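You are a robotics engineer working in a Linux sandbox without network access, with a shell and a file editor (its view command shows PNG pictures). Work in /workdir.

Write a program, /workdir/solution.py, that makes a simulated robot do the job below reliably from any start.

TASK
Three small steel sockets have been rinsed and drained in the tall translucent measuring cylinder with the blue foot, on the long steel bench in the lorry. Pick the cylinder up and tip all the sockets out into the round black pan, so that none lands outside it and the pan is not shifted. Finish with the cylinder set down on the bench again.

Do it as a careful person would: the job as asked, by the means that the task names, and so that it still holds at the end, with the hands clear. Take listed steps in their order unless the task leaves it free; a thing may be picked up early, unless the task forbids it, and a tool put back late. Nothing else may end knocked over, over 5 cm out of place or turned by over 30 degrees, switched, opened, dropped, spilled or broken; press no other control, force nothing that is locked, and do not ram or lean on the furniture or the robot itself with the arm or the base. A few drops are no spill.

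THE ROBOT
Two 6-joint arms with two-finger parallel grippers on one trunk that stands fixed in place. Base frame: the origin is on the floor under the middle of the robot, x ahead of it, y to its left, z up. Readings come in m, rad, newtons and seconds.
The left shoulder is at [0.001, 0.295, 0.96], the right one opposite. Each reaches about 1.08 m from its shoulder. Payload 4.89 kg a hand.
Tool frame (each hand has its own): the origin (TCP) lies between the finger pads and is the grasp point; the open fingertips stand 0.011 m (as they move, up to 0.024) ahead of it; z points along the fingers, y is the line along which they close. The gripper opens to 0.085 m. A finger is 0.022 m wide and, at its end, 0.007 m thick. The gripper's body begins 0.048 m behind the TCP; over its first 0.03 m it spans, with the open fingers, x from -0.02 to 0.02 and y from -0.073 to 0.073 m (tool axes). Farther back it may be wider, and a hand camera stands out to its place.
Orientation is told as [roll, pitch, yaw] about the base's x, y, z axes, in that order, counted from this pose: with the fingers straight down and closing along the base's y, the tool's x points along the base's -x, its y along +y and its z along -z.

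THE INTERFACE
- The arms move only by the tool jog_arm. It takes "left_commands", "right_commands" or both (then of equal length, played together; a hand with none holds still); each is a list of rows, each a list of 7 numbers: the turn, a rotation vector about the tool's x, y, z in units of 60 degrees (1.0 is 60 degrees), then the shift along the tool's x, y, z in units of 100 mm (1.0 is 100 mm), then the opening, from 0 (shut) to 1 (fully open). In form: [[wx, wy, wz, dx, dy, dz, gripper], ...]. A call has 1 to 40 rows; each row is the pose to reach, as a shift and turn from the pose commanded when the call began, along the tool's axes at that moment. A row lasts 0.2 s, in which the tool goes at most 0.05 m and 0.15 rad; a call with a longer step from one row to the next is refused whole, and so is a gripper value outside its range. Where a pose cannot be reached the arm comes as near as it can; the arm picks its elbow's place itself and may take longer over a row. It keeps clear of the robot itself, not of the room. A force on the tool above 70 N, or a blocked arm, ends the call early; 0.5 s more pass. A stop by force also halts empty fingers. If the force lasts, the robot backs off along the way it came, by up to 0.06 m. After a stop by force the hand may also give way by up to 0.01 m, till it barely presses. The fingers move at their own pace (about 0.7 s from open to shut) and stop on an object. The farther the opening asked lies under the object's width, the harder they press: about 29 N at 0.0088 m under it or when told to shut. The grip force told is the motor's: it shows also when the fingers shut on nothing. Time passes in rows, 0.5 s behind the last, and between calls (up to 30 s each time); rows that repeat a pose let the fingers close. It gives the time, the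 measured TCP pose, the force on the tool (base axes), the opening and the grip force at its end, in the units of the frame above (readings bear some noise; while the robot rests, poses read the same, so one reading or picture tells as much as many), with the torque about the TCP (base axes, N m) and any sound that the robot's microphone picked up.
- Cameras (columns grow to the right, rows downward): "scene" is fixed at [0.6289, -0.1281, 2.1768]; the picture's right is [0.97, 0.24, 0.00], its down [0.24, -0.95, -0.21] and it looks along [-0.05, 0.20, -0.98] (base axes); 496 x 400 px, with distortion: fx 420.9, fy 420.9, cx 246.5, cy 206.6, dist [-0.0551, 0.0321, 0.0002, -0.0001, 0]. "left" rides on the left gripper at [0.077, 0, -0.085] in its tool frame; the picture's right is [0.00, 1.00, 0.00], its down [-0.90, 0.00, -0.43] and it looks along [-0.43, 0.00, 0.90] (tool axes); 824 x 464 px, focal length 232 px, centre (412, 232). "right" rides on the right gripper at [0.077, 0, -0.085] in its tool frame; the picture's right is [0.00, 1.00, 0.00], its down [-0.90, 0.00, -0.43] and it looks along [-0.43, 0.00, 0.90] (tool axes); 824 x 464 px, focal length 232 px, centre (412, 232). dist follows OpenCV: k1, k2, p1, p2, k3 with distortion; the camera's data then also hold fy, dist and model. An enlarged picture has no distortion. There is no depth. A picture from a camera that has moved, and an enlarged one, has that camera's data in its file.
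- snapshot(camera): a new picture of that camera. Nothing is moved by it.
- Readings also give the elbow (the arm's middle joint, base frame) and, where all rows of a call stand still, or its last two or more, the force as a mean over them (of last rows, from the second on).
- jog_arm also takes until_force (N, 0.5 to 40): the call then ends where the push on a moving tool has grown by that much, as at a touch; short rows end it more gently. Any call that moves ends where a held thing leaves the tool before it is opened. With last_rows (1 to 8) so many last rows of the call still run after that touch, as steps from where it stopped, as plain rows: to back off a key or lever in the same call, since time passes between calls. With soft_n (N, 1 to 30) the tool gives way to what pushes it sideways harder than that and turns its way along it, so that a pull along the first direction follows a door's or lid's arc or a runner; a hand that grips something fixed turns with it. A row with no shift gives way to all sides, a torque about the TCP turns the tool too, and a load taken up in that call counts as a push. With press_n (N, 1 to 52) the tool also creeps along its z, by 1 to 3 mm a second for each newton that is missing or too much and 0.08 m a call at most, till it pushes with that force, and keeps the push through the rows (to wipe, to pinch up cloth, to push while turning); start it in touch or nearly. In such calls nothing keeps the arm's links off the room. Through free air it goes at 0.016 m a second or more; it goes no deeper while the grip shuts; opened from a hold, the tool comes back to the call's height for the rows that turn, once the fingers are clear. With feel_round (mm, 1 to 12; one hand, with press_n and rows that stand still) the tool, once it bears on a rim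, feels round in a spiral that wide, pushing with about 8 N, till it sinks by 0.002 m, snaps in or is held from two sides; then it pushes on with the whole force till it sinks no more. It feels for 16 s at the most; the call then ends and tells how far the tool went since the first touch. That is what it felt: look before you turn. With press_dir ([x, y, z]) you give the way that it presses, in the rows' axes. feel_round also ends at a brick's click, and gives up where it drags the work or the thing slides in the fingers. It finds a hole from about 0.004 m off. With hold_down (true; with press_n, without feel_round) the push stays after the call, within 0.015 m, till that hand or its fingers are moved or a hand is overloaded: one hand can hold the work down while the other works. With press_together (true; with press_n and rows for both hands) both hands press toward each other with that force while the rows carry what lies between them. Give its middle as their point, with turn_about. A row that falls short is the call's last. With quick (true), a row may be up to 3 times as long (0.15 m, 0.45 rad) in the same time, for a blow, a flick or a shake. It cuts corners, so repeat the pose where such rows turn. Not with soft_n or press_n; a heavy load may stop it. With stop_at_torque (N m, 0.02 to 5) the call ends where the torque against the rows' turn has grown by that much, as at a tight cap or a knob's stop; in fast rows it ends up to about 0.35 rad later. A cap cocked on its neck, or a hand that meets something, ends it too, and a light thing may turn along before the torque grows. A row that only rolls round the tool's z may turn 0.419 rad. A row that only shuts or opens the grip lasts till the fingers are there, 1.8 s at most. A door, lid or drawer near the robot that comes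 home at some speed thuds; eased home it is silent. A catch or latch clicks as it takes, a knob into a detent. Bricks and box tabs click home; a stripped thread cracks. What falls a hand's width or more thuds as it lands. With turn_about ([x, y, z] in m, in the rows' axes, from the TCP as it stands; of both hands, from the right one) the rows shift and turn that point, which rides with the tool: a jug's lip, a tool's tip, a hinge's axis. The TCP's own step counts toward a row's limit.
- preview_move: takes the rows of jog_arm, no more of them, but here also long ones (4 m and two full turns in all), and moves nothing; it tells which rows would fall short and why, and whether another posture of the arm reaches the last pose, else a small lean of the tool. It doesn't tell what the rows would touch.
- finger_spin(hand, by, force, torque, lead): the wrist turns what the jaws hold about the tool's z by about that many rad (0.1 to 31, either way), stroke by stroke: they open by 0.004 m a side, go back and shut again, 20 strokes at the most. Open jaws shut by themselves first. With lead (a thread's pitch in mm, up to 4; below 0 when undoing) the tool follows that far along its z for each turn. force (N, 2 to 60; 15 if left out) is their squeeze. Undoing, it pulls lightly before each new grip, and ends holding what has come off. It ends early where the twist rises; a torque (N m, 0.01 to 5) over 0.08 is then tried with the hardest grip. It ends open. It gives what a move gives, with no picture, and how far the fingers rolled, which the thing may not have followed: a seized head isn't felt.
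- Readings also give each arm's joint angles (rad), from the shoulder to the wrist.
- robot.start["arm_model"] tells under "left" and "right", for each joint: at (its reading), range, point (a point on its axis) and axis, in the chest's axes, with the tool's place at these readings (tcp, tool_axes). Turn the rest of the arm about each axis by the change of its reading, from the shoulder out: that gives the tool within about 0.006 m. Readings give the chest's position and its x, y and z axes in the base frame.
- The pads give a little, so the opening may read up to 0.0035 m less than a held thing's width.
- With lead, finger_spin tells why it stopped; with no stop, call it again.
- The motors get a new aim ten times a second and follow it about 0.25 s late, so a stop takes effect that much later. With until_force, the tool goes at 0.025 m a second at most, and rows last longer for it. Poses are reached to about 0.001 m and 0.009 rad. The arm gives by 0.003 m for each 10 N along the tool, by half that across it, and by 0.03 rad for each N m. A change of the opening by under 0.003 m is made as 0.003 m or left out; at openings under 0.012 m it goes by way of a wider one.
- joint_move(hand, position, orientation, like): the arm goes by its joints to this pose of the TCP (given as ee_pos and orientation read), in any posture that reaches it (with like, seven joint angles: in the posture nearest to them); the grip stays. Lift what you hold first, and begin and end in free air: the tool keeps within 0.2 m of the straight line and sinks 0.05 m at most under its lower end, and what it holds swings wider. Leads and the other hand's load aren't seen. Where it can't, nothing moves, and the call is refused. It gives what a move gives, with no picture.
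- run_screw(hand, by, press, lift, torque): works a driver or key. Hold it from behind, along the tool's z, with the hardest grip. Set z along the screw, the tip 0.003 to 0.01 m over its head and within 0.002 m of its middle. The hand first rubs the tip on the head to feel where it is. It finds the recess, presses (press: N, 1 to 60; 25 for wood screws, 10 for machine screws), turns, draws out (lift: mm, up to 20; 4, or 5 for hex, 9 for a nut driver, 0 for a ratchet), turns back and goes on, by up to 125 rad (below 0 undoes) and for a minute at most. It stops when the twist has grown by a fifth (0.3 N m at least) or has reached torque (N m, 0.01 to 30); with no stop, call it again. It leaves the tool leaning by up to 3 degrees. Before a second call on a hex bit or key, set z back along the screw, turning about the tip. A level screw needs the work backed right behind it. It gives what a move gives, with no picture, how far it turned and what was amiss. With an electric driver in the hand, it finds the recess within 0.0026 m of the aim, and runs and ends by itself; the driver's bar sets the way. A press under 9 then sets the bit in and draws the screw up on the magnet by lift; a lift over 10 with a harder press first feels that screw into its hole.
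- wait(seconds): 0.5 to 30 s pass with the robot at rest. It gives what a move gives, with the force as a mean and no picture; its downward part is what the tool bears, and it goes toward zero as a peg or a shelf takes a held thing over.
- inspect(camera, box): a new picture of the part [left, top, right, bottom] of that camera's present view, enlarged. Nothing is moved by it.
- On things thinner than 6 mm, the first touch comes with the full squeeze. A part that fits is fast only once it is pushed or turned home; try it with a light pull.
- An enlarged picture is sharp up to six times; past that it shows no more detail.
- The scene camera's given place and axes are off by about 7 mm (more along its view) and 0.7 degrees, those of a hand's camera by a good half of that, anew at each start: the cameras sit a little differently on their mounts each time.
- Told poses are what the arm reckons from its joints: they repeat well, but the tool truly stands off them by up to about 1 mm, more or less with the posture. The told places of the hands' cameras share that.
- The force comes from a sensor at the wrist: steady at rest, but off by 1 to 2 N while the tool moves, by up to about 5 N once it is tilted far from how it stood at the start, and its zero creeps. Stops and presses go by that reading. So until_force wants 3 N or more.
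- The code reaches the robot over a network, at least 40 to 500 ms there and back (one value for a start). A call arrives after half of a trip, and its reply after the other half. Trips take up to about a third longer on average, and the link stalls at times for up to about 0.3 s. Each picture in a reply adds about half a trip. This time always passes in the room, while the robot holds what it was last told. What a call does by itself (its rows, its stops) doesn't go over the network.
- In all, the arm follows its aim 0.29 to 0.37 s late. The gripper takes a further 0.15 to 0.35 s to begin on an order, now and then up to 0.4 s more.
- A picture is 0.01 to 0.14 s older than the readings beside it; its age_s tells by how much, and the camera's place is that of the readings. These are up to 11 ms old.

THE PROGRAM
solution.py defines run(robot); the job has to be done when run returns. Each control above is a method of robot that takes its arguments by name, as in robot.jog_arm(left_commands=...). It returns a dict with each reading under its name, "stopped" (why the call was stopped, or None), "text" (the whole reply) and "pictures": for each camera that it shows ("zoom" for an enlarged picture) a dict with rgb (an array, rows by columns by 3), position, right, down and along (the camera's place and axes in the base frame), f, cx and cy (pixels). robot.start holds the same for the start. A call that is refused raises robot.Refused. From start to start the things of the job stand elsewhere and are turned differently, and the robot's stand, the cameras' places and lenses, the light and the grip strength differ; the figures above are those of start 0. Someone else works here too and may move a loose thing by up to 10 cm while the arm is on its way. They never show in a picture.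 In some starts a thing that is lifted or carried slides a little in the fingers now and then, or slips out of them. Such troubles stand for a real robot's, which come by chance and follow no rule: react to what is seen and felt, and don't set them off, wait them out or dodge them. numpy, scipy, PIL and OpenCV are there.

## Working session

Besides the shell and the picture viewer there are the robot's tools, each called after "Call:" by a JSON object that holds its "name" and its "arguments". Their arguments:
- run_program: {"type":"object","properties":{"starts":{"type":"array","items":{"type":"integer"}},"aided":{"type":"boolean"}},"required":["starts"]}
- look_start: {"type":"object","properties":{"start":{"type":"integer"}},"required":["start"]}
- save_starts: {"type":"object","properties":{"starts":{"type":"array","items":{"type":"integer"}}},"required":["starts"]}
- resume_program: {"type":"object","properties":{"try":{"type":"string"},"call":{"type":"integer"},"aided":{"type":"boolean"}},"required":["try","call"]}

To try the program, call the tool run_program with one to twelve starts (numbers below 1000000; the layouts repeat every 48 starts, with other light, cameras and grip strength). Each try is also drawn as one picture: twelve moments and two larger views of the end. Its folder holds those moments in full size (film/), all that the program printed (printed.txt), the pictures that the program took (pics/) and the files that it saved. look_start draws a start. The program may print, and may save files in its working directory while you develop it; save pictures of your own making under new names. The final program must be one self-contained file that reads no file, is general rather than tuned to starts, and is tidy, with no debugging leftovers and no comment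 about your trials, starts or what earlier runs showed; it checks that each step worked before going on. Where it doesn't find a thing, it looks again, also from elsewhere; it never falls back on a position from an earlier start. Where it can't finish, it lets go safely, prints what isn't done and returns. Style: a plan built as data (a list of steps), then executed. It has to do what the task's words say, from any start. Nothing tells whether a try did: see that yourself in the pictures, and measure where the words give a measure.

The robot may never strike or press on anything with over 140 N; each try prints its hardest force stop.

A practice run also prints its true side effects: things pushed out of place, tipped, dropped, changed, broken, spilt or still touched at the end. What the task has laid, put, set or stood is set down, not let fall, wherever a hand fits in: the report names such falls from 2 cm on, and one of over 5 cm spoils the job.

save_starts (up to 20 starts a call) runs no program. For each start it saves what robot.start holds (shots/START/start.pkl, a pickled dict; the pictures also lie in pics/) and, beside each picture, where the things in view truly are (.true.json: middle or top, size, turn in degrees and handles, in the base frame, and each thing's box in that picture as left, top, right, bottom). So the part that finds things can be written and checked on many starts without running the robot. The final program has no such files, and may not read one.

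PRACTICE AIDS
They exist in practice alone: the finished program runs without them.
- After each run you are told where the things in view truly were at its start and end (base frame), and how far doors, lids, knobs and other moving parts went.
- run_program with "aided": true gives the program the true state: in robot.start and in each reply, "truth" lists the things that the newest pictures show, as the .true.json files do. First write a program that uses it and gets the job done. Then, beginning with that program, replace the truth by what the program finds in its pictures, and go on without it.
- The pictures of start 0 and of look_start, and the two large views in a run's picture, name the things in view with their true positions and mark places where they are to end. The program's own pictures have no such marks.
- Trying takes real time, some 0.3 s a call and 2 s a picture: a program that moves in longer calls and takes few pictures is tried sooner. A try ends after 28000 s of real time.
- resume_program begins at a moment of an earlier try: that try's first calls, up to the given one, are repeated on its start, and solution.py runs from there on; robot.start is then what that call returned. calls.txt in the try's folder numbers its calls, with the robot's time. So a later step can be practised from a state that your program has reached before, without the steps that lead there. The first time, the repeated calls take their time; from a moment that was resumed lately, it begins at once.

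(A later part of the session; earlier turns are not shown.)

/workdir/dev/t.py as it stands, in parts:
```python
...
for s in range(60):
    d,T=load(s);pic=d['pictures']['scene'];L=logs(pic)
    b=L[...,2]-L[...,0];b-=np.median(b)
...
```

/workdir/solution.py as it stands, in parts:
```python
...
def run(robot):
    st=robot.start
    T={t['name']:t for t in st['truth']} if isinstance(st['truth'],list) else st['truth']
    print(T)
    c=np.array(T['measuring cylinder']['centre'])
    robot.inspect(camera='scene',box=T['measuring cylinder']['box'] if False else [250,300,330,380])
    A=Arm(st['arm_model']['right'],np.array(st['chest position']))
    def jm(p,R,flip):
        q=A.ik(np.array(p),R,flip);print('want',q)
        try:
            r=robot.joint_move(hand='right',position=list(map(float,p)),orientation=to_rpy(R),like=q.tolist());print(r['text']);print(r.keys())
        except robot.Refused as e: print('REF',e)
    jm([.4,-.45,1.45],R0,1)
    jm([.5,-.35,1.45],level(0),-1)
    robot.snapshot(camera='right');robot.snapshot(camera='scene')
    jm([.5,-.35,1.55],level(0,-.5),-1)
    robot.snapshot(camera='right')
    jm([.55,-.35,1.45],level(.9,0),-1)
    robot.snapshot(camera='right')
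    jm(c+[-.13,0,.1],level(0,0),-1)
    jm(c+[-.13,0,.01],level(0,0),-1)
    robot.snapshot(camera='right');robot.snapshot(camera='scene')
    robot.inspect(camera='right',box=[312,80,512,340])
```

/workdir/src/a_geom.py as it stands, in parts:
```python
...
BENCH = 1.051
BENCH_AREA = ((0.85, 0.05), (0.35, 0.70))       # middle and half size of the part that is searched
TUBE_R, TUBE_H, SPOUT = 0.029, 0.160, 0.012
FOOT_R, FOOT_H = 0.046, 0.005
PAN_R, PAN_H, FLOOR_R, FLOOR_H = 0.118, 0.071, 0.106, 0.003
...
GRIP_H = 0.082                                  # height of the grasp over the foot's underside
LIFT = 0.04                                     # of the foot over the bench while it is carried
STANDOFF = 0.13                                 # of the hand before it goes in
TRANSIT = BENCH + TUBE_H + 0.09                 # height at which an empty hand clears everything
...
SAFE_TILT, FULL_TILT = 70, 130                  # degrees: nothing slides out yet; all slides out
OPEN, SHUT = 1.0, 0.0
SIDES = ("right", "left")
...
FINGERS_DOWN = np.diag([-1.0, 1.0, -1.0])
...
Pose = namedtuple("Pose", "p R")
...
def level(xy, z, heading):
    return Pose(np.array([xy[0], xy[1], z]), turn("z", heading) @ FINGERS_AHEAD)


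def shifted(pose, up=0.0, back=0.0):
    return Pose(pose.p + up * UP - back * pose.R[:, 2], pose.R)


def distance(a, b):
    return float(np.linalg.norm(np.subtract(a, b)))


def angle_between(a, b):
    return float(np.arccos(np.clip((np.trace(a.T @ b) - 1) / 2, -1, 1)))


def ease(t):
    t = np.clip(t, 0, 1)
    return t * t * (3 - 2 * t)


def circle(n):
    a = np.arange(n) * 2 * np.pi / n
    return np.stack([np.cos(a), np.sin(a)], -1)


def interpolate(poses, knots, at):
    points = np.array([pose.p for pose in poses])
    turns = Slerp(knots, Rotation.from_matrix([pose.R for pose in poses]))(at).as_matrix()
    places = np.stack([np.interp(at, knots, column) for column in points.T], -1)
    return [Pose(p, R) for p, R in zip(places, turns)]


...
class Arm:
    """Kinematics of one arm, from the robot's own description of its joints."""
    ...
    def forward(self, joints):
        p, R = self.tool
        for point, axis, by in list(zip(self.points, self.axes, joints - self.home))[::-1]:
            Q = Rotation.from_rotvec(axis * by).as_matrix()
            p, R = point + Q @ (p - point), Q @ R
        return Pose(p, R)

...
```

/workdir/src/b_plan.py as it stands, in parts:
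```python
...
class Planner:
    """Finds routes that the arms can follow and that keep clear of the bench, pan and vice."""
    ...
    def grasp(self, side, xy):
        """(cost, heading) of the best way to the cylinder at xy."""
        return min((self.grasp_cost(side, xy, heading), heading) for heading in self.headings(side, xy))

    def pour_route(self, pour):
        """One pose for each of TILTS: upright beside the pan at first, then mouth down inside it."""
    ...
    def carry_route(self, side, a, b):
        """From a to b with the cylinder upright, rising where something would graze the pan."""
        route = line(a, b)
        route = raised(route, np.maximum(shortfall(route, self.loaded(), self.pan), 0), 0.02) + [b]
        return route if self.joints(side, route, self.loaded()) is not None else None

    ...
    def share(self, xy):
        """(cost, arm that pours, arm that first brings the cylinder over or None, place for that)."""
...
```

```bash
cd /workdir; cat > src/c_vis.py <<'E'
# ------------------------------------------------------------------------------------- seeing

def project(picture, points):
    offset = points - picture["position"]
    depth = offset @ picture["along"]
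    depth = np.where(depth > 0.01, depth, np.nan)
    x, y = offset @ picture["right"] / depth, offset @ picture["down"] / depth
    if picture.get("dist") is not None:
        k1, k2, p1, p2, k3 = picture["dist"]
        r = x * x + y * y
        gain = 1 + r * (k1 + r * (k2 + r * k3))
        x, y = x * gain + 2 * p1 * x * y + p2 * (r + 2 * x * x), y * gain + p1 * (r + 2 * y * y) + 2 * p2 * x * y
    return np.stack([picture["cx"] + picture["f"] * x, picture["cy"] + picture.get("fy", picture["f"]) * y], -1)


def sample(picture, image, xy, z):
    """The image's values at a 2-D array of places in the room; NaN outside the picture."""
    pixels = project(picture, np.dstack([xy, np.broadcast_to(z, xy.shape[:2])]))
    pixels = np.nan_to_num(pixels, nan=-9).astype(np.float32) - 0.5
    return cv2.remap(image, pixels[..., 0], pixels[..., 1], cv2.INTER_LINEAR, borderValue=[np.nan] * 4)


def log_colours(picture):
    """Log of red, green and blue, with the picture's colour cast taken out."""
    logs = np.log(cv2.GaussianBlur(picture["rgb"].astype(np.float32), (0, 0), 0.7) + 12)
    return logs - np.median(logs - logs[..., 1:2], axis=(0, 1))


def grid(centre, half, step):
    xs, ys = (np.arange(-h, h + step / 2, step) for h in np.broadcast_to(half, 2))
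    return np.stack(np.meshgrid(xs, ys, indexing="ij"), -1) + centre


def edge(picture, image, centres, normals, radius, z, gap):
    """For each centre and direction: +1 where the image falls across the circle, -1 where it rises."""
    inner, outer = (sample(picture, image, centres[:, None] + r * normals, z) for r in (radius - gap, radius + gap))
    return np.nan_to_num(np.tanh(inner - outer))


def facing_away(picture, centres, normals, radius):
    """Slope of the line of sight along each outward normal of a circle; above 0 on its far side."""
    camera = picture["position"]
    return ((centres[:, None] + radius * normals - camera[:2]) * normals).sum(-1) / (camera[2] - BENCH)


def search(score, centre, half, finest):
    """The best centre for a round outline and its score, coarse to fine."""
    for step, gap, count in ((0.008, 0.007, 32), (0.002, 0.004, 64), (0.0005, finest, 96)):
        centres = grid(centre, half, step).reshape(-1, 2)
        scores = score(centres, circle(count), gap)
        centre, half = centres[scores.argmax()], 2 * step
    return centre, scores.max()


def find_foot(picture, centre, half):
    """Where the blue foot stands on the bench, or None."""
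    logs = log_colours(picture)
    blue = 2 * np.clip((logs[..., 2] - logs[..., 0] - 0.25) / 0.3, 0, 1) * (logs[..., 1] - logs[..., 0] > 0.14)

    def score(centres, normals, gap):
        z = BENCH + FOOT_H * (facing_away(picture, centres, normals, FOOT_R) > 0)
        return edge(picture, blue, centres, normals, FOOT_R, z, gap).mean(1)

    xy, quality = search(score, centre, half, 0.0025)
    return xy if quality > 0.47 else None


def find_pan(picture, centre, half):
    """Where the pan stands, by its dark inner wall between the rim and the floor; or None."""
    light = 5 * log_colours(picture).mean(-1)

    def score(centres, normals, gap):
        shown = facing_away(picture, centres, normals, PAN_R) > -0.05
        floor = edge(picture, light, centres, normals, FLOOR_R, BENCH + FLOOR_H, gap)
        rim = edge(picture, light, centres, normals, PAN_R, BENCH + PAN_H, gap)
        return ((floor - rim) / 2 * shown).sum(1) / shown.sum(1)

    xy, quality = search(score, centre, half, 0.003)
    return xy if quality > 0.55 else None


def find_vice(picture, beyond):
    """The y at which the deep blue vice begins to the left of y = beyond; inf if none is in view."""
    logs = log_colours(picture)
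    places = grid((BENCH_AREA[0][0], beyond + 0.5), (0.3, 0.5), 0.004)
    deep_blue = sample(picture, logs[..., 2] - logs[..., 1], places, BENCH) > 0.4
    deep_blue = cv2.morphologyEx(deep_blue.astype(np.uint8), cv2.MORPH_OPEN, np.ones((5, 5))) > 0
    return places[deep_blue][:, 1].min() if deep_blue.any() else np.inf


E
cat > src/d_job.py <<'E'
# ------------------------------------------------------------------------------------- doing

class Retry(Exception):
    """A step did not work out: look again and make a new plan."""


class GiveUp(Exception):
    """The job cannot be finished."""


class Job:
    ASIDE = np.array([-0.35, -0.25, 0, 1.15, 0.90, np.pi / 2, -0.35])       # fingers down, out of the way
    READY = np.array([-0.25, -0.30, 0, 1.75, -0.12, -1.82, 0.0])            # fingers ahead, over everything

    def __init__(self, robot):
        self.robot = robot
        self.state = robot.start
        chest = np.array(self.state["chest position"])
        self.arms = {side: Arm(self.state["arm_model"][side], chest) for side in SIDES}
        self.planner = Planner(self.arms)
        self.grip = {side: OPEN for side in SIDES}
        self.cylinder = None                    # where it stands, or last stood
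        self.bias = np.zeros(2)                 # true place less the scene camera's
        self.emptied = False

    # Moving

    def pose(self, side):
        R = Rotation.from_euler("xyz", self.state[side + "_orientation"]).as_matrix() @ FINGERS_DOWN
        return Pose(np.array(self.state[side + "_ee_pos"]), R)

    def angles(self, side):
        return np.array(self.state[side + "_joint angles"])

    def jog(self, side, poses, **options):
        now = self.pose(side)
        rows = [[*Rotation.from_matrix(now.R.T @ pose.R).as_rotvec() / np.radians(60),
                 *now.R.T @ (pose.p - now.p) / 0.1, self.grip[side]] for pose in poses]
        self.state = self.robot.jog_arm(**{side + "_commands": np.array(rows).tolist()}, **options)

    def glide(self, side, route, speed=0.14, rate=0.45):
        """Follows a route, starting and stopping gently; speed and rate are means, per second."""
        poses = [self.pose(side)] + list(route)
        times = np.cumsum([0] + [max(distance(a.p, b.p) / speed, angle_between(a.R, b.R) / rate, 1e-4)
                                 for a, b in zip(poses, poses[1:])])
        calls = int(times[-1] / 7.4) + 1
        rows = int(times[-1] / calls / 0.2) + 3
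        for call in range(calls):
            at = (call + ease(np.arange(1, rows + 1) / rows)) / calls * times[-1]
            part = interpolate(poses, times, np.minimum(at, times[-1]))
            self.jog(side, part)
            self.confirm(side, part[-1])

    def confirm(self, side, goal):
        if self.state["stopped"]:
            raise Retry(f"the {side} arm was stopped: {self.state['stopped']}")
        if self.grip[side] == SHUT and not self.holding(side):
            raise Retry(f"the cylinder is no longer in the {side} hand")
        now = self.pose(side)
        if distance(now.p, goal.p) > 0.012 or angle_between(now.R, goal.R) > 0.08:
            raise Retry(f"the {side} arm fell short of its goal")

    def swing(self, side, goal):
        """Goes by the joints, in short legs that do not end at the wrist's singular posture."""
        start = self.angles(side)
        legs = int(np.abs(goal - start).max() / 1.2) + 1
        for joints in np.linspace(start, goal, legs + 1)[1:]:
            if abs(joints[5]) < 0.25:
                continue
            pose = self.arms[side].forward(joints)
            with warnings.catch_warnings():
                warnings.simplefilter("ignore")                 # a level hand is at gimbal lock
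                orientation = Rotation.from_matrix(pose.R @ FINGERS_DOWN).as_euler("xyz")
            self.state = self.robot.joint_move(hand=side, position=pose.p.tolist(),
                                               orientation=orientation.tolist(), like=joints.tolist())
            self.confirm(side, pose)

    def set_grip(self, side, grip):
        self.grip[side] = grip
        self.jog(side, [self.pose(side)] * 2)

    def holding(self, side):
        return self.grip[side] == SHUT and abs(self.state[side + "_gripper_width"] - 2 * TUBE_R) < 0.009

    def heading(self, side):
        fingers = self.pose(side).R[:, 2]
        return np.arctan2(fingers[1], fingers[0])

    # Looking

    def picture(self, camera):
        return self.robot.snapshot(camera=camera)["pictures"][camera]

    def locate(self, find):
        xy = find(self.picture("scene"), *BENCH_AREA)
        return None if xy is None else xy + self.bias

    def survey(self):
        scene = self.picture("scene")
        self.cylinder, self.planner.pan = (find(scene, *BENCH_AREA) + self.bias for find in (find_foot, find_pan))
        self.planner.vice = min(find_vice(picture, self.planner.pan[1]) for picture in
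                                (scene, self.robot.start["pictures"]["left"]))

    def watch_pan(self):
        """Measures the pan's place again; tells whether it has moved."""
        xy = self.locate(find_pan)
        if xy is None:
            return False
        moved = distance(xy, self.planner.pan) > 0.012
        self.planner.pan = xy
        return moved

    # Steps

    def stand_aside(self):
        for side in SIDES:
            if self.angles(side)[5] > 0:
                self.swing(side, self.ASIDE)

    def get_ready(self, side):
        if self.angles(side)[5] > 0:
            self.swing(side, self.READY)

    def pick(self, side):
        heading = self.planner.grasp(side, self.cylinder)[1]
        before = shifted(level(self.cylinder, BENCH + GRIP_H, heading), back=STANDOFF)
        self.glide(side, [level(before.p, TRANSIT, heading), before])
        xy = find_foot(self.picture(side), self.cylinder, 0.15)
        self.glide(side, [shifted(level(xy, BENCH + GRIP_H, heading), back=0.07)])
        xy = find_foot(self.picture(side), xy, 0.15)
        seen = find_foot(self.picture("scene"), xy, 0.06)
        if seen is not None:
            self.bias = xy - seen
        self.cylinder = xy
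        at = level(xy, BENCH + GRIP_H, heading)
        self.glide(side, [shifted(at, back=0.05), at], speed=0.07)
        self.set_grip(side, SHUT)
        self.confirm(side, at)
        self.glide(side, [shifted(at, up=LIFT)], speed=0.06)

    def carry(self, side, goal):
        self.glide(side, self.planner.carry_route(side, self.pose(side), goal), speed=0.1)

    def tip(self, side):
        self.watch_pan()
        pour = self.planner.pour(side, self.cylinder)[1]
        route = self.planner.pour_route(pour)
        self.carry(side, route[0])
        self.watch_pan()
        route = self.planner.pour_route(pour)
        safe = list(self.planner.TILTS).index(SAFE_TILT)
        self.glide(side, route[:safe + 1], speed=0.08, rate=0.35)
        self.watch_pan()
        self.glide(side, route[safe:], speed=0.05, rate=0.16)
        self.state = self.robot.wait(seconds=1.0)
        self.glide(side, route[::-1], speed=0.1)
        self.emptied = True

    def set_down(self, side, spot):
        heading = self.planner.grasp(side, spot)[1]
        at = level(spot, BENCH + self.planner.grip_h, heading)
        self.carry(side, shifted(at, up=LIFT))
        self.jog(side, [shifted(at, up=up) for up in np.arange(LIFT - 0.004, -0.012, -0.004)], until_force=4)
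        self.set_grip(side, OPEN)
        self.cylinder = spot

    def withdraw(self, side):
        back = shifted(self.pose(side), back=STANDOFF)
        self.glide(side, [back], speed=0.1)
        self.glide(side, [level(back.p, TRANSIT, self.heading(side)), self.arms[side].forward(self.READY)])

    def plan(self):
        cost, side, helper, spot = self.planner.share(self.cylinder)
        steps = [(self.stand_aside,)]
        if helper:
            steps += [(self.get_ready, helper), (self.pick, helper), (self.set_down, helper, spot),
                      (self.withdraw, helper)]
        return steps + [(self.get_ready, side), (self.pick, side), (self.tip, side),
                        (self.set_down, side, spot), (self.withdraw, side)]


def run(robot):
    job = Job(robot)
    job.survey()
    for step, *arguments in job.plan():
        step(*arguments)
E
cat > src/z_dev.py <<'E'


# ---- dev wrapper
_run = run
def _truth(r):
    return {t['name'].replace('measuring ', '').replace('drain ', '').replace(' mm socket', ''): (t['centre'], t['tilt']) for t in r.get('truth') or []}
class _Spy:
    def __init__(s, robot): s.r = robot; s.start = robot.start; s.Refused = robot.Refused; s.side = 'right'
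    def __getattr__(s, name):
        def f(**kw):
            try: r = getattr(s.r, name)(**kw)
            except s.Refused as e:
                print('REFUSED', name, e); raise
            if name in ('jog_arm', 'joint_move', 'wait'):
                s.side = h = kw.get('hand') or ('left' if 'left_commands' in kw else 'right' if 'right_commands' in kw else s.side)
                extra = [l for l in r['text'].split('\n') if not l.startswith(('left_', 'right_', 'chest', 'time'))]
                print(r['time'], name, h, r[h + '_ee_pos'], 'w', r[h + '_gripper_width'], r[h + '_grip_force'], 'F', r[h + '_wrist_force'], r[h + '_torque'], r['stopped'], extra, list(r['pictures']))
                if DEV_PICS and name != 'joint_move' and r[h + '_gripper_width'] < .08:
                    s.r.snapshot(camera=h); t = s.r.snapshot(camera='scene'); print('      ', _truth(t))
            elif 'truth' in r: print('   pic', kw.get('camera'), _truth(r))
            return r
        return f
def _wrap(name):
    g = globals()[name]
    def f(*a, **k):
        r = g(*a, **k); print('   ', name, np.round(r, 4) if isinstance(r, (np.ndarray, float)) else r); return r
    globals()[name] = f
def run(robot):
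    for n in [n for n in globals() if n.startswith(('find_', 'count_')) or n == 'search']: _wrap(n)
    _run(_Spy(robot))
E
cat > mk.sh <<'E'
#!/bin/bash
cd /workdir
cat src/a_geom.py src/b_plan.py src/c_vis.py src/d_job.py > solution.py
if [ -n "$1" ]; then cat src/z_dev.py >> solution.py; echo "DEV_PICS = $1" >> solution.py; fi
python3 -m py_compile solution.py
E
chmod +x mk.sh; ./mk.sh 1
```

```text
(no output)
```

Call:
{"name": "run_program", "arguments": {"starts": [0], "aided": true}}

```text
start 0: the program crashed; ended at 6 s after 4 calls; force stops 0; side effects: none; picture: runs/006_start0/film.png
truly, at the start (base frame, m): measuring cylinder middle [0.736, -0.201, 1.131], turned 180.0 degrees; drain pan middle [0.821, 0.155, 1.086], turned -63.0 degrees; 6 mm socket middle [0.745, -0.212, 1.069], turned 180.0 degrees; 7 mm socket middle [0.745, -0.19, 1.069], turned 180.0 degrees; 10 mm socket middle [0.723, -0.201, 1.069], turned 180.0 degrees
truly, at the end (base frame, m): measuring cylinder middle [0.736, -0.201, 1.131], turned 180.0 degrees; drain pan middle [0.821, 0.155, 1.086], turned -63.0 degrees; 6 mm socket middle [0.745, -0.212, 1.069], turned 180.0 degrees; 7 mm socket middle [0.745, -0.19, 1.069], turned 180.0 degrees; 10 mm socket middle [0.723, -0.201, 1.069], turned 180.0 degrees
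   pic scene {'cylinder': ([0.736, -0.201, 1.131], 0), 'pan': ([0.821, 0.155, 1.086], 0), '6': ([0.745, -0.212, 1.069], 0), '7': ([0.745, -0.19, 1.069], 0), '10': ([0.723, -0.201, 1.069], 0)}
    search (array([ 0.7525, -0.2045]), np.float32(0.608648))
    find_foot [ 0.7525 -0.2045]
    search (array([0.8375, 0.1575]), np.float64(0.9220205545425415))
    find_pan [0.8375 0.1575]
    find_vice 0.6615
    find_vice 0.6855
3.6 joint_move right [0.3895, -0.3976, 1.3738] w 0.0852 0.1 F [0.2, 0.2, 0.4] [-0.02, 0.03, -0.01] None [] []
5.4 joint_move left [0.3898, 0.3978, 1.3732] w 0.0852 0.1 F [0.5, -0.6, 0.1] [0.11, 0.06, 0.0] None [] []
REFUSED joint_move it found no way there; nothing moved
Traceback (most recent call last):
  File "solution.py", line 610, in run
    _run(_Spy(robot))
    ~~~~^^^^^^^^^^^^^
  File "solution.py", line 580, in run
    step(*arguments)
    ~~~~^^^^^^^^^^^^
  File "solution.py", line 516, in get_ready
    self.swing(side, self.READY)
    ~~~~~~~~~~^^^^^^^^^^^^^^^^^^
  File "solution.py", line 468, in swing
    self.state = self.robot.joint_move(hand=side, position=pose.p.tolist(),
                 ~~~~~~~~~~~~~~~~~~~~~^^^^^^^^^^^^^^^^^^^^^^^^^^^^^^^^^^^^^
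  File "solution.py", line 591, in f
    try: r = getattr(s.r, name)(**kw)
             ~~~~~~~~~~~~~~~~~~^^^^^^
Refused: it found no way there; nothing moved
```

```bash
cd /workdir; ./mk.sh; cat >> solution.py <<'E'
def run(robot):
    job=Job(robot);job.stand_aside()
    np.set_printoptions(precision=3,suppress=True,linewidth=200)
    def jm(side,q):
        pose=job.arms[side].forward(q);q0=job.angles(side)
        P=np.array([job.arms[side].forward(x).p for x in np.linspace(q0,q,21)])
        dev=np.linalg.norm(P-np.linspace(P[0],P[-1],21),axis=1).max()
        try:
            with warnings.catch_warnings():
                warnings.simplefilter("ignore")
                o=Rotation.from_matrix(pose.R @ FINGERS_DOWN).as_euler("xyz")
            job.state=robot.joint_move(hand=side,position=pose.p.tolist(),orientation=o.tolist(),like=q.tolist())
            print('ok ',side,q,pose.p,round(dev,3),job.angles(side),job.state['time']);return True
        except robot.Refused as e: print('REF',side,q,pose.p,round(dev,3),o,e)
    for side in SIDES:
        for t in(1,.67,.33):
            if jm(side,job.ASIDE+t*(job.READY-job.ASIDE)): jm(side,job.ASIDE)
        for t in (.1,.2,.3,.38,.55,.65,.8,1):
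            jm(side,job.ASIDE+t*(job.READY-job.ASIDE))
E
```

```text
(no output)
```

Call:
{"name": "run_program", "arguments": {"starts": [0], "aided": true}}

```text
start 0: the program ran to its end; ended at 64 s after 28 calls; force stops 0; side effects: none; picture: runs/007_start0/film.png
truly, at the start (base frame, m): measuring cylinder middle [0.736, -0.201, 1.131], turned 180.0 degrees; drain pan middle [0.821, 0.155, 1.086], turned -63.0 degrees; 6 mm socket middle [0.745, -0.212, 1.069], turned 180.0 degrees; 7 mm socket middle [0.745, -0.19, 1.069], turned 180.0 degrees; 10 mm socket middle [0.723, -0.201, 1.069], turned 180.0 degrees
truly, at the end (base frame, m): measuring cylinder middle [0.736, -0.201, 1.131], turned 180.0 degrees; drain pan middle [0.821, 0.155, 1.086], turned -63.0 degrees; 6 mm socket middle [0.745, -0.212, 1.069], turned 180.0 degrees; 7 mm socket middle [0.745, -0.19, 1.069], turned 180.0 degrees; 10 mm socket middle [0.723, -0.201, 1.069], turned 180.0 degrees; vice jaw middle [0.56, 0.75, 1.132], slid to 0.0 (shut 0.0, open 0.09); vice handle middle [0.395, 0.75, 1.084], turned to 0.0 degrees (shut 0.0, open 5400.0)
truly, parts that move: vice jaw slides from 0 (shut) to 90 (open) mm: 0 at the start, 0 to 0 on the way, 0 at the end; vice handle turns from 0 (shut) to 5400 (open) degrees: 0 at the start, 0 to 0 on the way, 0 at the end
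17] [ 0.442 -0.158  1.432] 0.003 [-0.312 -0.265  0.     1.374  0.503  0.283 -0.225] 28.1
ok  right [-0.295 -0.277  0.     1.48   0.339 -0.294 -0.157] [ 0.518 -0.177  1.48 ] 0.012 [-0.295 -0.279  0.     1.484  0.347 -0.297 -0.152] 29.6
ok  right [-0.285 -0.282  0.     1.54   0.237 -0.633 -0.122] [ 0.564 -0.225  1.479] 0.004 [-0.284 -0.283  0.     1.541  0.237 -0.635 -0.12 ] 30.9
ok  right [-0.27  -0.29   0.     1.63   0.084 -1.142 -0.07 ] [ 0.605 -0.327  1.43 ] 0.009 [-0.272 -0.29   0.     1.63   0.084 -1.136 -0.066] 32.4
ok  right [-0.25 -0.3   0.    1.75 -0.12 -1.82  0.  ] [ 0.561 -0.471  1.313] 0.017 [-0.255 -0.302  0.     1.751 -0.124 -1.812  0.003] 34.0
ok  left [-0.25 -0.3   0.    1.75 -0.12 -1.82  0.  ] [0.561 0.471 1.313] 0.301 [-0.251 -0.302  0.     1.754 -0.113 -1.815 -0.002] 38.7
ok  left [-0.35  -0.25   0.     1.15   0.9    1.571 -0.35 ] [0.39  0.398 1.373] 0.3 [-0.351 -0.248  0.     1.148  0.897  1.569 -0.351] 43.4
REF left [-0.283 -0.283  0.     1.552  0.217 -0.701 -0.115] [0.572 0.237 1.475] 0.159 [-2.162  0.96   0.413] it found no way there; nothing moved
ok  left [-0.317 -0.267  0.     1.348  0.563  0.452 -0.234] [0.425 0.17  1.413] 0.042 [-0.318  0.052  0.     1.333  4.018 -0.452  2.913] 48.7
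ok  left [-0.35  -0.25   0.     1.15   0.9    1.571 -0.35 ] [0.39  0.398 1.373] 0.298 [-0.351 -0.25   0.     1.15   0.901  1.571 -0.351] 53.3
ok  left [-0.34  -0.255  0.     1.21   0.798  1.232 -0.315] [0.392 0.31  1.357] 0.004 [-0.339 -0.253  0.     1.21   0.798  1.234 -0.314] 54.6
ok  left [-0.33  -0.26   0.     1.27   0.696  0.893 -0.28 ] [0.398 0.234 1.369] 0.004 [-0.328 -0.26   0.     1.269  0.7    0.897 -0.271] 55.9
ok  left [-0.32  -0.265  0.     1.33   0.594  0.554 -0.245] [0.417 0.18  1.401] 0.004 [-0.319 -0.267  0.     1.332  0.6    0.553 -0.237] 57.2
ok  left [-0.312 -0.269  0.     1.378  0.512  0.282 -0.217] [0.442 0.158 1.432] 0.003 [-0.311 -0.267  0.     1.375  0.51   0.281 -0.218] 58.4
ok  left [-0.295 -0.277  0.     1.48   0.339 -0.294 -0.157] [0.518 0.177 1.479] 0.013 [-0.297 -0.279  0.     1.484  0.349 -0.293 -0.147] 59.9
ok  left [-0.285 -0.282  0.     1.54   0.237 -0.633 -0.122] [0.564 0.225 1.479] 0.004 [-0.284 -0.283  0.     1.539  0.236 -0.635 -0.12 ] 61.2
ok  left [-0.27  -0.29   0.     1.63   0.084 -1.142 -0.07 ] [0.605 0.327 1.43 ] 0.009 [-0.276 -0.291  0.     1.63   0.087 -1.131 -0.066] 62.7
ok  left [-0.25 -0.3   0.    1.75 -0.12 -1.82  0.  ] [0.561 0.471 1.313] 0.017 [-0.251 -0.3    0.     1.752 -0.117 -1.819  0.003] 64.4
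```

```bash
cd /workdir; python3 - <<'E'
s=open('src/d_job.py').read()
a=s.index('    def swing(self, side, goal):');b=s.index('    def set_grip')
s=s[:a]+'''    def swing(self, side, goal):
        """Goes straight in joint space, on one side of the wrist's singular posture."""
        self.glide(side, [self.arms[side].forward(joints) for joints in np.linspace(self.angles(side), goal, 20)])

    def cross(self, side, goal):
        """Takes the wrist through its singular posture by a short move of the joints."""
        pose = self.arms[side].forward(goal)
        with warnings.catch_warnings():
            warnings.simplefilter("ignore")                     # gimbal lock does no harm here
            orientation = Rotation.from_matrix(pose.R @ FINGERS_DOWN).as_euler("xyz")
        try:
            self.state = self.robot.joint_move(hand=side, position=pose.p.tolist(),
                                               orientation=orientation.tolist(), like=goal.tolist())
        except self.robot.Refused:
            self.swing(side, goal)
        if np.abs(self.angles(side) - goal).max() > 0.5:
            raise Retry(f"the {side} wrist did not turn over")

'''+s[b:]
s=s.replace('''            self.swing(side, self.READY)

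    def pick''','''            before, after = (self.ASIDE + (self.READY - self.ASIDE) * (bend - self.ASIDE[5])
                             / (self.READY[5] - self.ASIDE[5]) for bend in (0.28, -0.28))
            self.swing(side, before)
            self.cross(side, after)
        self.swing(side, self.READY)

    def pick''').replace('-0.12, -1.82, 0.0','-0.12, -1.32, 0.0')
open('src/d_job.py','w').write(s)
E
./mk.sh 1
```

```text
(no output)
```

Call:
{"name": "run_program", "arguments": {"starts": [0], "aided": true}}

```text
start 0: the program ran to its end; ended at 76 s after 45 calls; force stops 0; side effects: none; picture: runs/008_start0/film.png
truly, at the start (base frame, m): measuring cylinder middle [0.736, -0.201, 1.131], turned 180.0 degrees; drain pan middle [0.821, 0.155, 1.086], turned -63.0 degrees; 6 mm socket middle [0.745, -0.212, 1.069], turned 180.0 degrees; 7 mm socket middle [0.745, -0.19, 1.069], turned 180.0 degrees; 10 mm socket middle [0.723, -0.201, 1.069], turned 180.0 degrees
truly, at the end (base frame, m): measuring cylinder middle [0.755, -0.207, 1.131], turned -180.0 degrees; drain pan middle [0.821, 0.155, 1.086], turned -63.0 degrees; 6 mm socket middle [0.841, 0.24, 1.062], turned 45.0 degrees; 7 mm socket middle [0.835, 0.21, 1.062], turned -154.0 degrees; 10 mm socket middle [0.807, 0.235, 1.069], turned -161.0 degrees; vice jaw middle [0.56, 0.75, 1.132], slid to 0.0 (shut 0.0, open 0.09)
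truly, parts that move: vice jaw slides from 0 (shut) to 90 (open) mm: 0 at the start, 0 to 0 on the way, 0 at the end
28.7 F [0.5, 1.5, 0.4] [0.0, 0.11, -0.18] None ["left joints allow a turn about the tool's z of: [5.411, -0.698]"] []
       {'cylinder': ([0.843, 0.093, 1.187], 127), 'pan': ([0.821, 0.155, 1.086], 0), '6': ([0.841, 0.24, 1.062], 90), '7': ([0.835, 0.21, 1.062], 90), '10': ([0.807, 0.235, 1.069], 180)}
52.6 wait left [0.8395, 0.0962, 1.1865] w 0.0596 28.9 F [0.5, 1.6, 0.5] [0.0, 0.14, -0.2] None [] []
       {'cylinder': ([0.843, 0.093, 1.187], 127), 'pan': ([0.821, 0.155, 1.086], 0), '6': ([0.841, 0.24, 1.062], 90), '7': ([0.835, 0.21, 1.062], 90), '10': ([0.807, 0.235, 1.069], 180)}
59.2 jog_arm left [0.8055, -0.0357, 1.1737] w 0.0596 28.6 F [1.5, 2.4, 1.4] [0.08, 0.2, -0.34] None ["left joints allow a turn about the tool's z of: [2.967, -2.967]"] []
       {'cylinder': ([0.809, -0.037, 1.171], 1), 'pan': ([0.821, 0.155, 1.086], 0), '6': ([0.841, 0.24, 1.062], 90), '7': ([0.835, 0.21, 1.062], 90), '10': ([0.807, 0.235, 1.069], 180)}
62.4 jog_arm left [0.7518, -0.2042, 1.1712] w 0.0596 28.0 F [2.4, 3.1, 0.6] [0.18, 0.05, -0.54] None ["left joints allow a turn about the tool's z of: [2.967, -2.967]"] []
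       {'cylinder': ([0.754, -0.207, 1.169], 1), 'pan': ([0.821, 0.155, 1.086], 0), '6': ([0.841, 0.24, 1.062], 90), '7': ([0.835, 0.21, 1.062], 90), '10': ([0.807, 0.235, 1.069], 180)}
65.7 jog_arm left [0.7524, -0.2042, 1.1333] w 0.0596 28.4 F [2.7, 2.4, 2.2] [0.15, 0.05, -0.44] stopped in row 12 (left hand): the force on the tool changed by as much as was asked; the commanded pose now lies on the row's line, as far along as the tool got ["left joints allow a turn about the tool's z of: [2.967, -2.967]", "stopped in row 12 (left hand): the force on the tool changed by as much as was asked; the commanded pose now lies on the row's line, as far along as the tool got"] []
       {'cylinder': ([0.755, -0.207, 1.131], 0), 'pan': ([0.821, 0.155, 1.086], 0), '6': ([0.841, 0.24, 1.062], 90), '7': ([0.835, 0.21, 1.062], 90), '10': ([0.807, 0.235, 1.069], 180)}
67.5 jog_arm left [0.7524, -0.2042, 1.1332] w 0.0852 0.1 F [2.6, 2.7, 1.7] [0.19, 0.06, -0.49] None ["left joints allow a turn about the tool's z of: [2.967, -2.967]"] []
70.0 jog_arm left [0.6451, -0.1306, 1.1334] w 0.0852 0.2 F [2.6, 2.3, 1.4] [0.18, 0.02, -0.45] None ["left joints allow a turn about the tool's z of: [2.967, -2.967]"] []
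75.9 jog_arm left [0.5921, 0.3556, 1.3127] w 0.0852 0.0 F [2.2, 2.6, 2.4] [0.07, 0.21, -0.35] None ["left joints allow a turn about the tool's z of: [2.967, -2.967]"] []
```

```bash
cd /workdir; sed -i "s/if not l.startswith(('left_', 'right_', 'chest', 'time'))/if not l.startswith(('left', 'right', 'chest', 'time', 'stopped'))/; s/, list(r\['pictures'\]))/)/" src/z_dev.py; sed 's/\["[lr].*//' runs/008_start0/printed.txt | head -48 | cut -c1-200; ls runs/008_start0/pics | grep png | tr '\n' ' '
```

```text
   pic scene {'cylinder': ([0.736, -0.201, 1.131], 0), 'pan': ([0.821, 0.155, 1.086], 0), '6': ([0.745, -0.212, 1.069], 0), '7': ([0.745, -0.19, 1.069], 0), '10': ([0.723, -0.201, 1.069], 0)}
    search (array([ 0.7525, -0.2045]), np.float32(0.6088496))
    find_foot [ 0.7525 -0.2045]
    search (array([0.8375, 0.1575]), np.float64(0.9220350980758667))
    find_pan [0.8375 0.1575]
    find_vice 0.6615
    find_vice 0.6855
4.4 jog_arm right [0.3901, -0.3975, 1.3736] w 0.0852 0.0 F [-0.3, 0.7, 0.7] [-0.1, -0.03, -0.01] None 
7.5 jog_arm left [0.3892, 0.3978, 1.3728] w 0.0852 0.2 F [0.1, -0.3, -0.1] [0.06, 0.0, -0.01] None 
12.1 jog_arm left [0.4345, 0.1535, 1.4161] w 0.0852 0.0 F [2.2, 1.3, -0.7] [-0.11, -0.07, -0.3] None 
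13.6 joint_move left [0.5122, 0.1711, 1.4425] w 0.0852 0.1 F [2.7, 1.8, 1.1] [0.22, -0.15, -0.43] None [] []
17.5 jog_arm left [0.5911, 0.3553, 1.3132] w 0.0852 0.1 F [1.7, 2.2, 2.9] [0.07, 0.28, -0.29] None 
23.4 jog_arm left [0.6456, -0.131, 1.1318] w 0.0852 0.1 F [2.4, 2.6, 1.6] [0.19, 0.05, -0.48] None 
   pic left {'cylinder': ([0.736, -0.201, 1.131], 0), 'pan': ([0.821, 0.155, 1.086], 0), '6': ([0.745, -0.212, 1.069], 0), '7': ([0.745, -0.19, 1.069], 0), '10': ([0.723, -0.201, 1.069], 0)}
    search (array([ 0.734, -0.199]), np.float32(0.6437246))
    find_foot [ 0.734 -0.199]
25.1 jog_arm left [0.6758, -0.1588, 1.1329] w 0.0852 0.0 F [1.7, 2.8, 1.5] [0.18, 0.03, -0.45] None 
   pic left {'cylinder': ([0.736, -0.201, 1.131], 0), 'pan': ([0.821, 0.155, 1.086], 0), '6': ([0.745, -0.212, 1.069], 0), '7': ([0.745, -0.19, 1.069], 0), '10': ([0.723, -0.201, 1.069], 0)}
    search (array([ 0.7335, -0.1985]), np.float32(0.6264623))
    find_foot [ 0.7335 -0.1985]
   pic scene {'cylinder': ([0.736, -0.201, 1.131], 0), 'pan': ([0.821, 0.155, 1.086], 0), '6': ([0.745, -0.212, 1.069], 0), '7': ([0.745, -0.19, 1.069], 0), '10': ([0.723, -0.201, 1.069], 0)}
    search (array([ 0.7525, -0.2045]), np.float32(0.60787994))
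    find_foot [ 0.7525 -0.2045]
27.7 jog_arm left [0.7338, -0.1986, 1.1328] w 0.0852 0.1 F [1.9, 2.8, 1.3] [0.17, 0.01, -0.45] None 
30.1 jog_arm left [0.7336, -0.1987, 1.133] w 0.0596 28.1 F [2.0, 2.8, 1.5] [0.16, 0.05, -0.45] None 
       {'cylinder': ([0.736, -0.201, 1.131], 0), 'pan': ([0.821, 0.155, 1.086], 0), '6': ([0.745, -0.212, 1.069], 0), '7': ([0.745, -0.19, 1.069], 0), '10': ([0.723, -0.201, 1.069], 0)}
32.2 jog_arm left [0.7335, -0.1987, 1.1731] w 0.0596 29.2 F [2.4, 2.4, -0.4] [0.18, 0.01, -0.46] None 
       {'cylinder': ([0.736, -0.201, 1.171], 1), 'pan': ([0.821, 0.155, 1.086], 0), '6': ([0.744, -0.212, 1.109], 1), '7': ([0.744, -0.19, 1.109], 1), '10': ([0.722, -0.201, 1.109], 1)}
   pic scene {'cylinder': ([0.736, -0.201, 1.171], 1), 'pan': ([0.821, 0.155, 1.086], 0), '6': ([0.744, -0.212, 1.109], 1), '7': ([0.744, -0.19, 1.109], 1), '10': ([0.722, -0.201, 1.109], 1)}
    search (array([0.8375, 0.1575]), np.float64(0.9219503402709961))
    find_pan [0.8375 0.1575]
36.3 jog_arm left [0.8057, -0.0349, 1.1741] w 0.0596 28.5 F [1.7, 1.9, 0.8] [0.08, 0.22, -0.27] None 
       {'cylinder': ([0.809, -0.036, 1.172], 1), 'pan': ([0.821, 0.155, 1.086], 0), '6': ([0.822, -0.04, 1.11], 1), '7': ([0.81, -0.021, 1.11], 1), '10': ([0.797, -0.042, 1.11], 1)}
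   pic scene {'cylinder': ([0.809, -0.036, 1.172], 1), 'pan': ([0.821, 0.155, 1.086], 0), '6': ([0.822, -0.04, 1.11], 1), '7': ([0.811, -0.022, 1.11], 1), '10': ([0.797, -0.042, 1.11], 1)}
    search (array([0.8375, 0.1575]), np.float64(0.9264329075813293))
    find_pan [0.8375 0.1575]
42.1 jog_arm left [0.8109, 0.0492, 1.1814] w 0.0596 29.2 F [0.9, 2.1, 0.3] [0.05, 0.19, -0.27] None 
       {'cylinder': ([0.814, 0.046, 1.18], 71), 'pan': ([0.821, 0.155, 1.086], 0), '6': ([0.813, -0.007, 1.143], 71), '7': ([0.8, -0.005, 1.141], 71), '10': ([0.788, -0.006, 1.152], 71)}
   pic scene {'cylinder': ([0.814, 0.046, 1.18], 71), 'pan': ([0.821, 0.155, 1.086], 0), '6': ([0.813, -0.007, 1.143], 71), '7': ([0.8, -0.005, 1.141], 71), '10': ([0.788, -0.006, 1.152], 71)}
    search (array([0.8375, 0.1575]), np.float64(0.9129526019096375))
    find_pan [0.8375 0.1575]
50.8 jog_arm left [0.8395, 0.0962, 1.1866] w 0.0596 28.7 F [0.5, 1.5, 0.4] [0.0, 0.11, -0.18] None 
       {'cylinder': ([0.843, 0.093, 1.187], 127), 'pan': ([0.821, 0.155, 1.086], 0), '6': ([0.841, 0.24, 1.062], 90), '7': ([0.835, 0.21, 1.062], 90), '10': ([0.807, 0.235, 1.069], 180)}
52.6 wait left [0.8395, 0.0962, 1.1865] w 0.0596 28.9 F [0.5, 1.6, 0.5] [0.0, 0.14, -0.2] None [] []
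       {'cylinder': ([0.843, 0.093, 1.187], 127), 'pan': ([0.821, 0.155, 1.086], 0), '6': ([0.841, 0.24, 1.062], 90), '7': ([0.835, 0.21, 1.062], 90), '10': ([0.807, 0.235, 1.069], 180)}
59.2 jog_arm left [0.8055, -0.0357, 1.1737] w 0.0596 28.6 F [1.5, 2.4, 1.4] [0.08, 0.2, -0.34] None 
       {'cylinder': ([0.809, -0.037, 1.171], 1), 'pan': ([0.821, 0.155, 1.086], 0), '6': ([0.841, 0.24, 1.062], 90), '7': ([0.835, 0.21, 1.062], 90), '10': ([0.807, 0.235, 1.069], 180)}
62.4 jog_arm left [0.7518, -0.2042, 1.1712] w 0.0596 28.0 F [2.4, 3.1, 0.6] [0.18, 0.05, -0.54] None 
000_left.png 000_right.png 000_scene.png 001_scene.png 011_left.png 013_left.png 014_scene.png 017_left.png 018_scene.png 020_left.png 021_scene.png 022_scene.png 024_left.png 025_scene.png 026_scene.png 029_left.png 030_scene.png 031_scene.png 034_left.png 035_scene.png 037_left.png 038_scene.png 041_left.png 042_scene.png 044_left.png 045_scene.png 047_left.png 048_scene.png 
```

View /workdir/runs/008_start0/film.png

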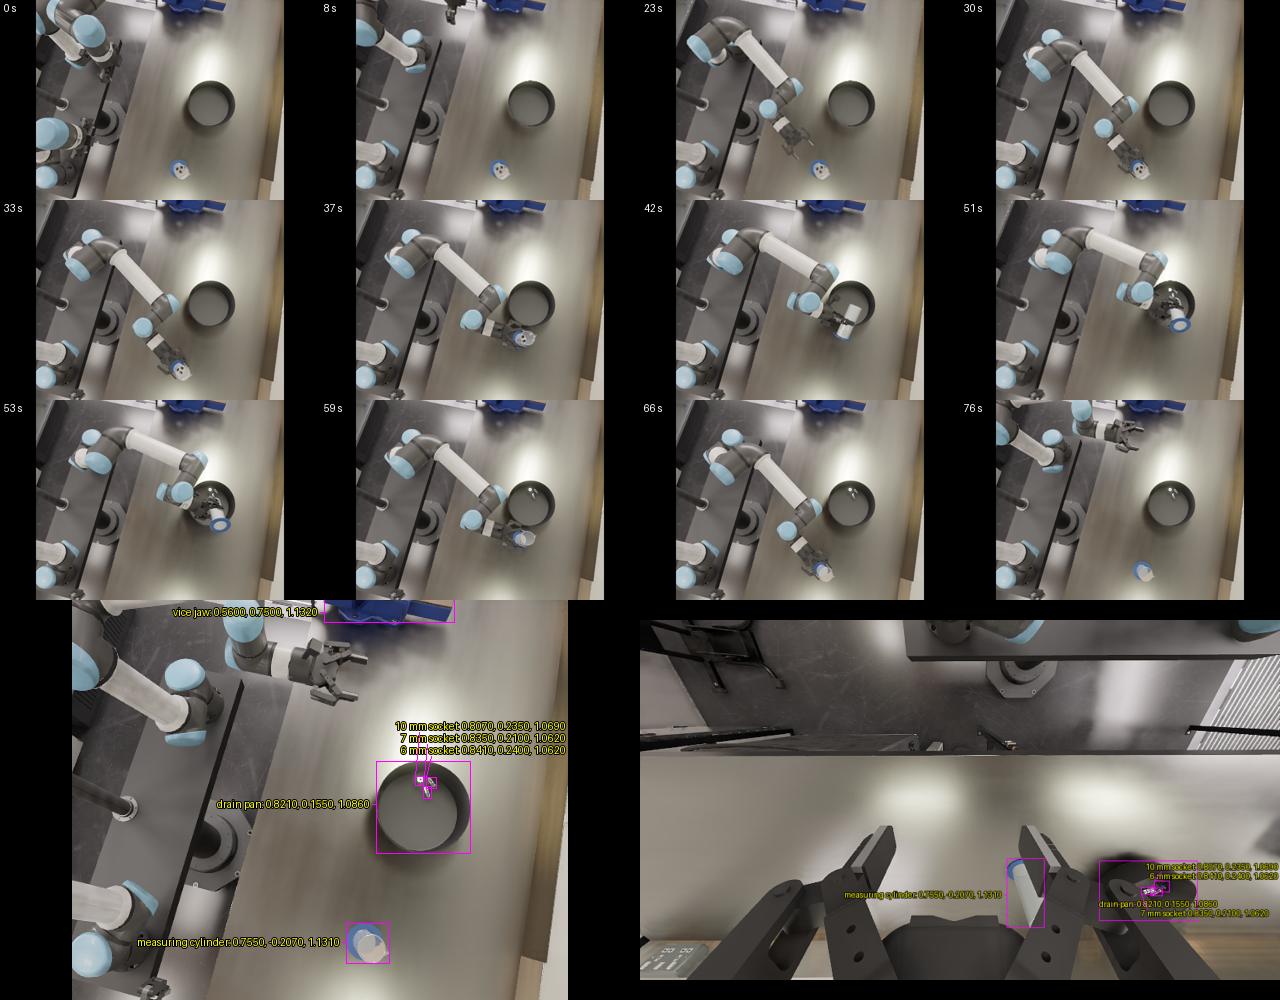

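```bash
cd /workdir; cat > dev/mont.py <<'E'
import sys
from PIL import Image,ImageDraw
# mont.py cols width files...
c,w=int(sys.argv[1]),int(sys.argv[2]);ims=[Image.open(f).convert('RGB') for f in sys.argv[3:]]
ims=[i.resize((w,i.height*w//i.width),Image.LANCZOS) for i in ims];h=max(i.height for i in ims)
W=Image.new('RGB',(c*w,h*((len(ims)+c-1)//c)))
for k,(i,f) in enumerate(zip(ims,sys.argv[3:])):
    ImageDraw.Draw(i).text((3,3),f.replace('runs/','').replace('/pics',''),fill='red');W.paste(i,(k%c*w,k//c*h))
W.save('/workdir/dev/t.png')
E
P=runs/008_start0/pics; python3 dev/mont.py 2 700 $P/013_left.png $P/017_left.png $P/024_left.png $P/029_left.png $P/034_left.png $P/041_left.png
```

```text
(no output)
```

View /workdir/dev/t.png

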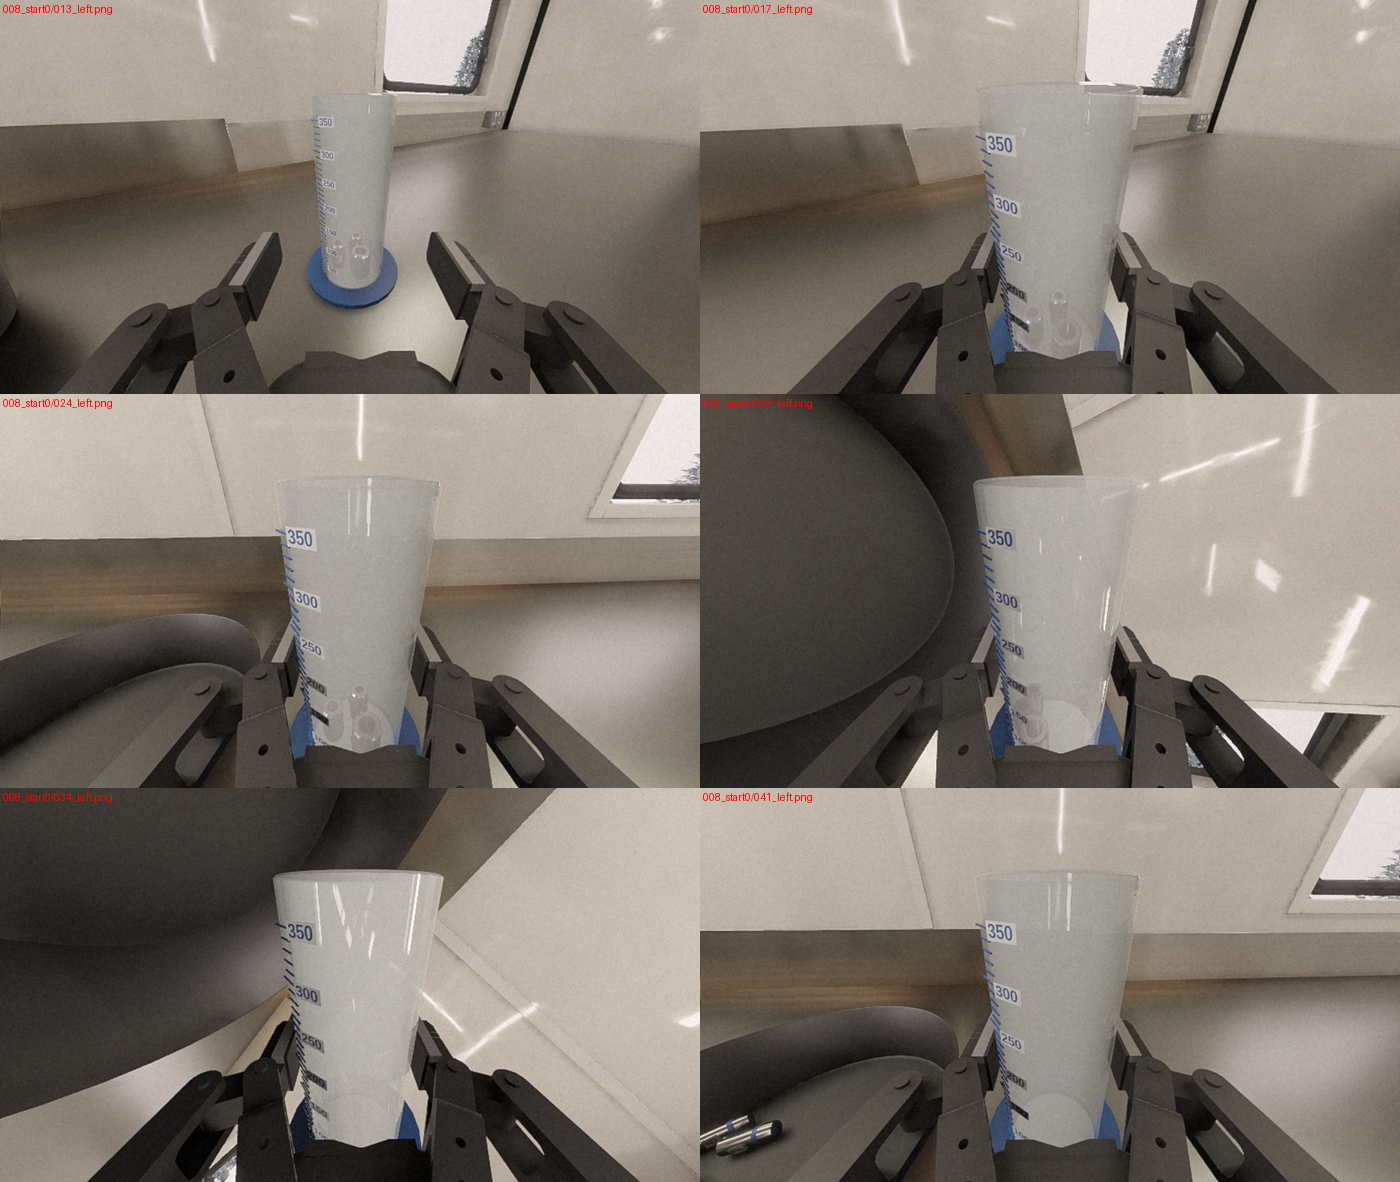

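```bash
cd /workdir; python3 - <<'E'
s=open('src/z_dev.py').read()
s=s.replace("_run = run\n","""_run = run
import builtins as _b
_log = open('log.txt', 'w')
def log(*a): _b.print(*a, file=_log, flush=True)
def print(*a): log('SAY', *a); _b.print(*a)
""").replace("print('REFUSED","log('REFUSED").replace("print(r['time']","log(r['time']").replace("print('   ","log('   ")
s=s.replace("    _run(_Spy(robot))\n","""    _run(_Spy(robot))
    if DEV_PICS:
        t = robot.snapshot(camera='scene'); pic = t['pictures']['scene']
        for f, r, z in ((find_pan, .135, .035), (find_foot, .07, .08)):
            xy = f(pic, *BENCH_AREA)
            if xy is None: continue
            uv = project(pic, np.c_[xy + r * circle(16), np.full(16, BENCH + z)])
            robot.inspect(camera='scene', box=[int(v) for v in (*np.maximum(uv.min(0), 0), *np.minimum(uv.max(0), (496, 400)))])
""")
open('src/z_dev.py','w').write(s)
E
sed -i 's/TUBE_R, TUBE_H, SPOUT = 0.029, 0.160, 0.012/TUBE_R, TUBE_H = 0.030, 0.160/' src/a_geom.py; ./mk.sh 1
```

```text
(no output)
```

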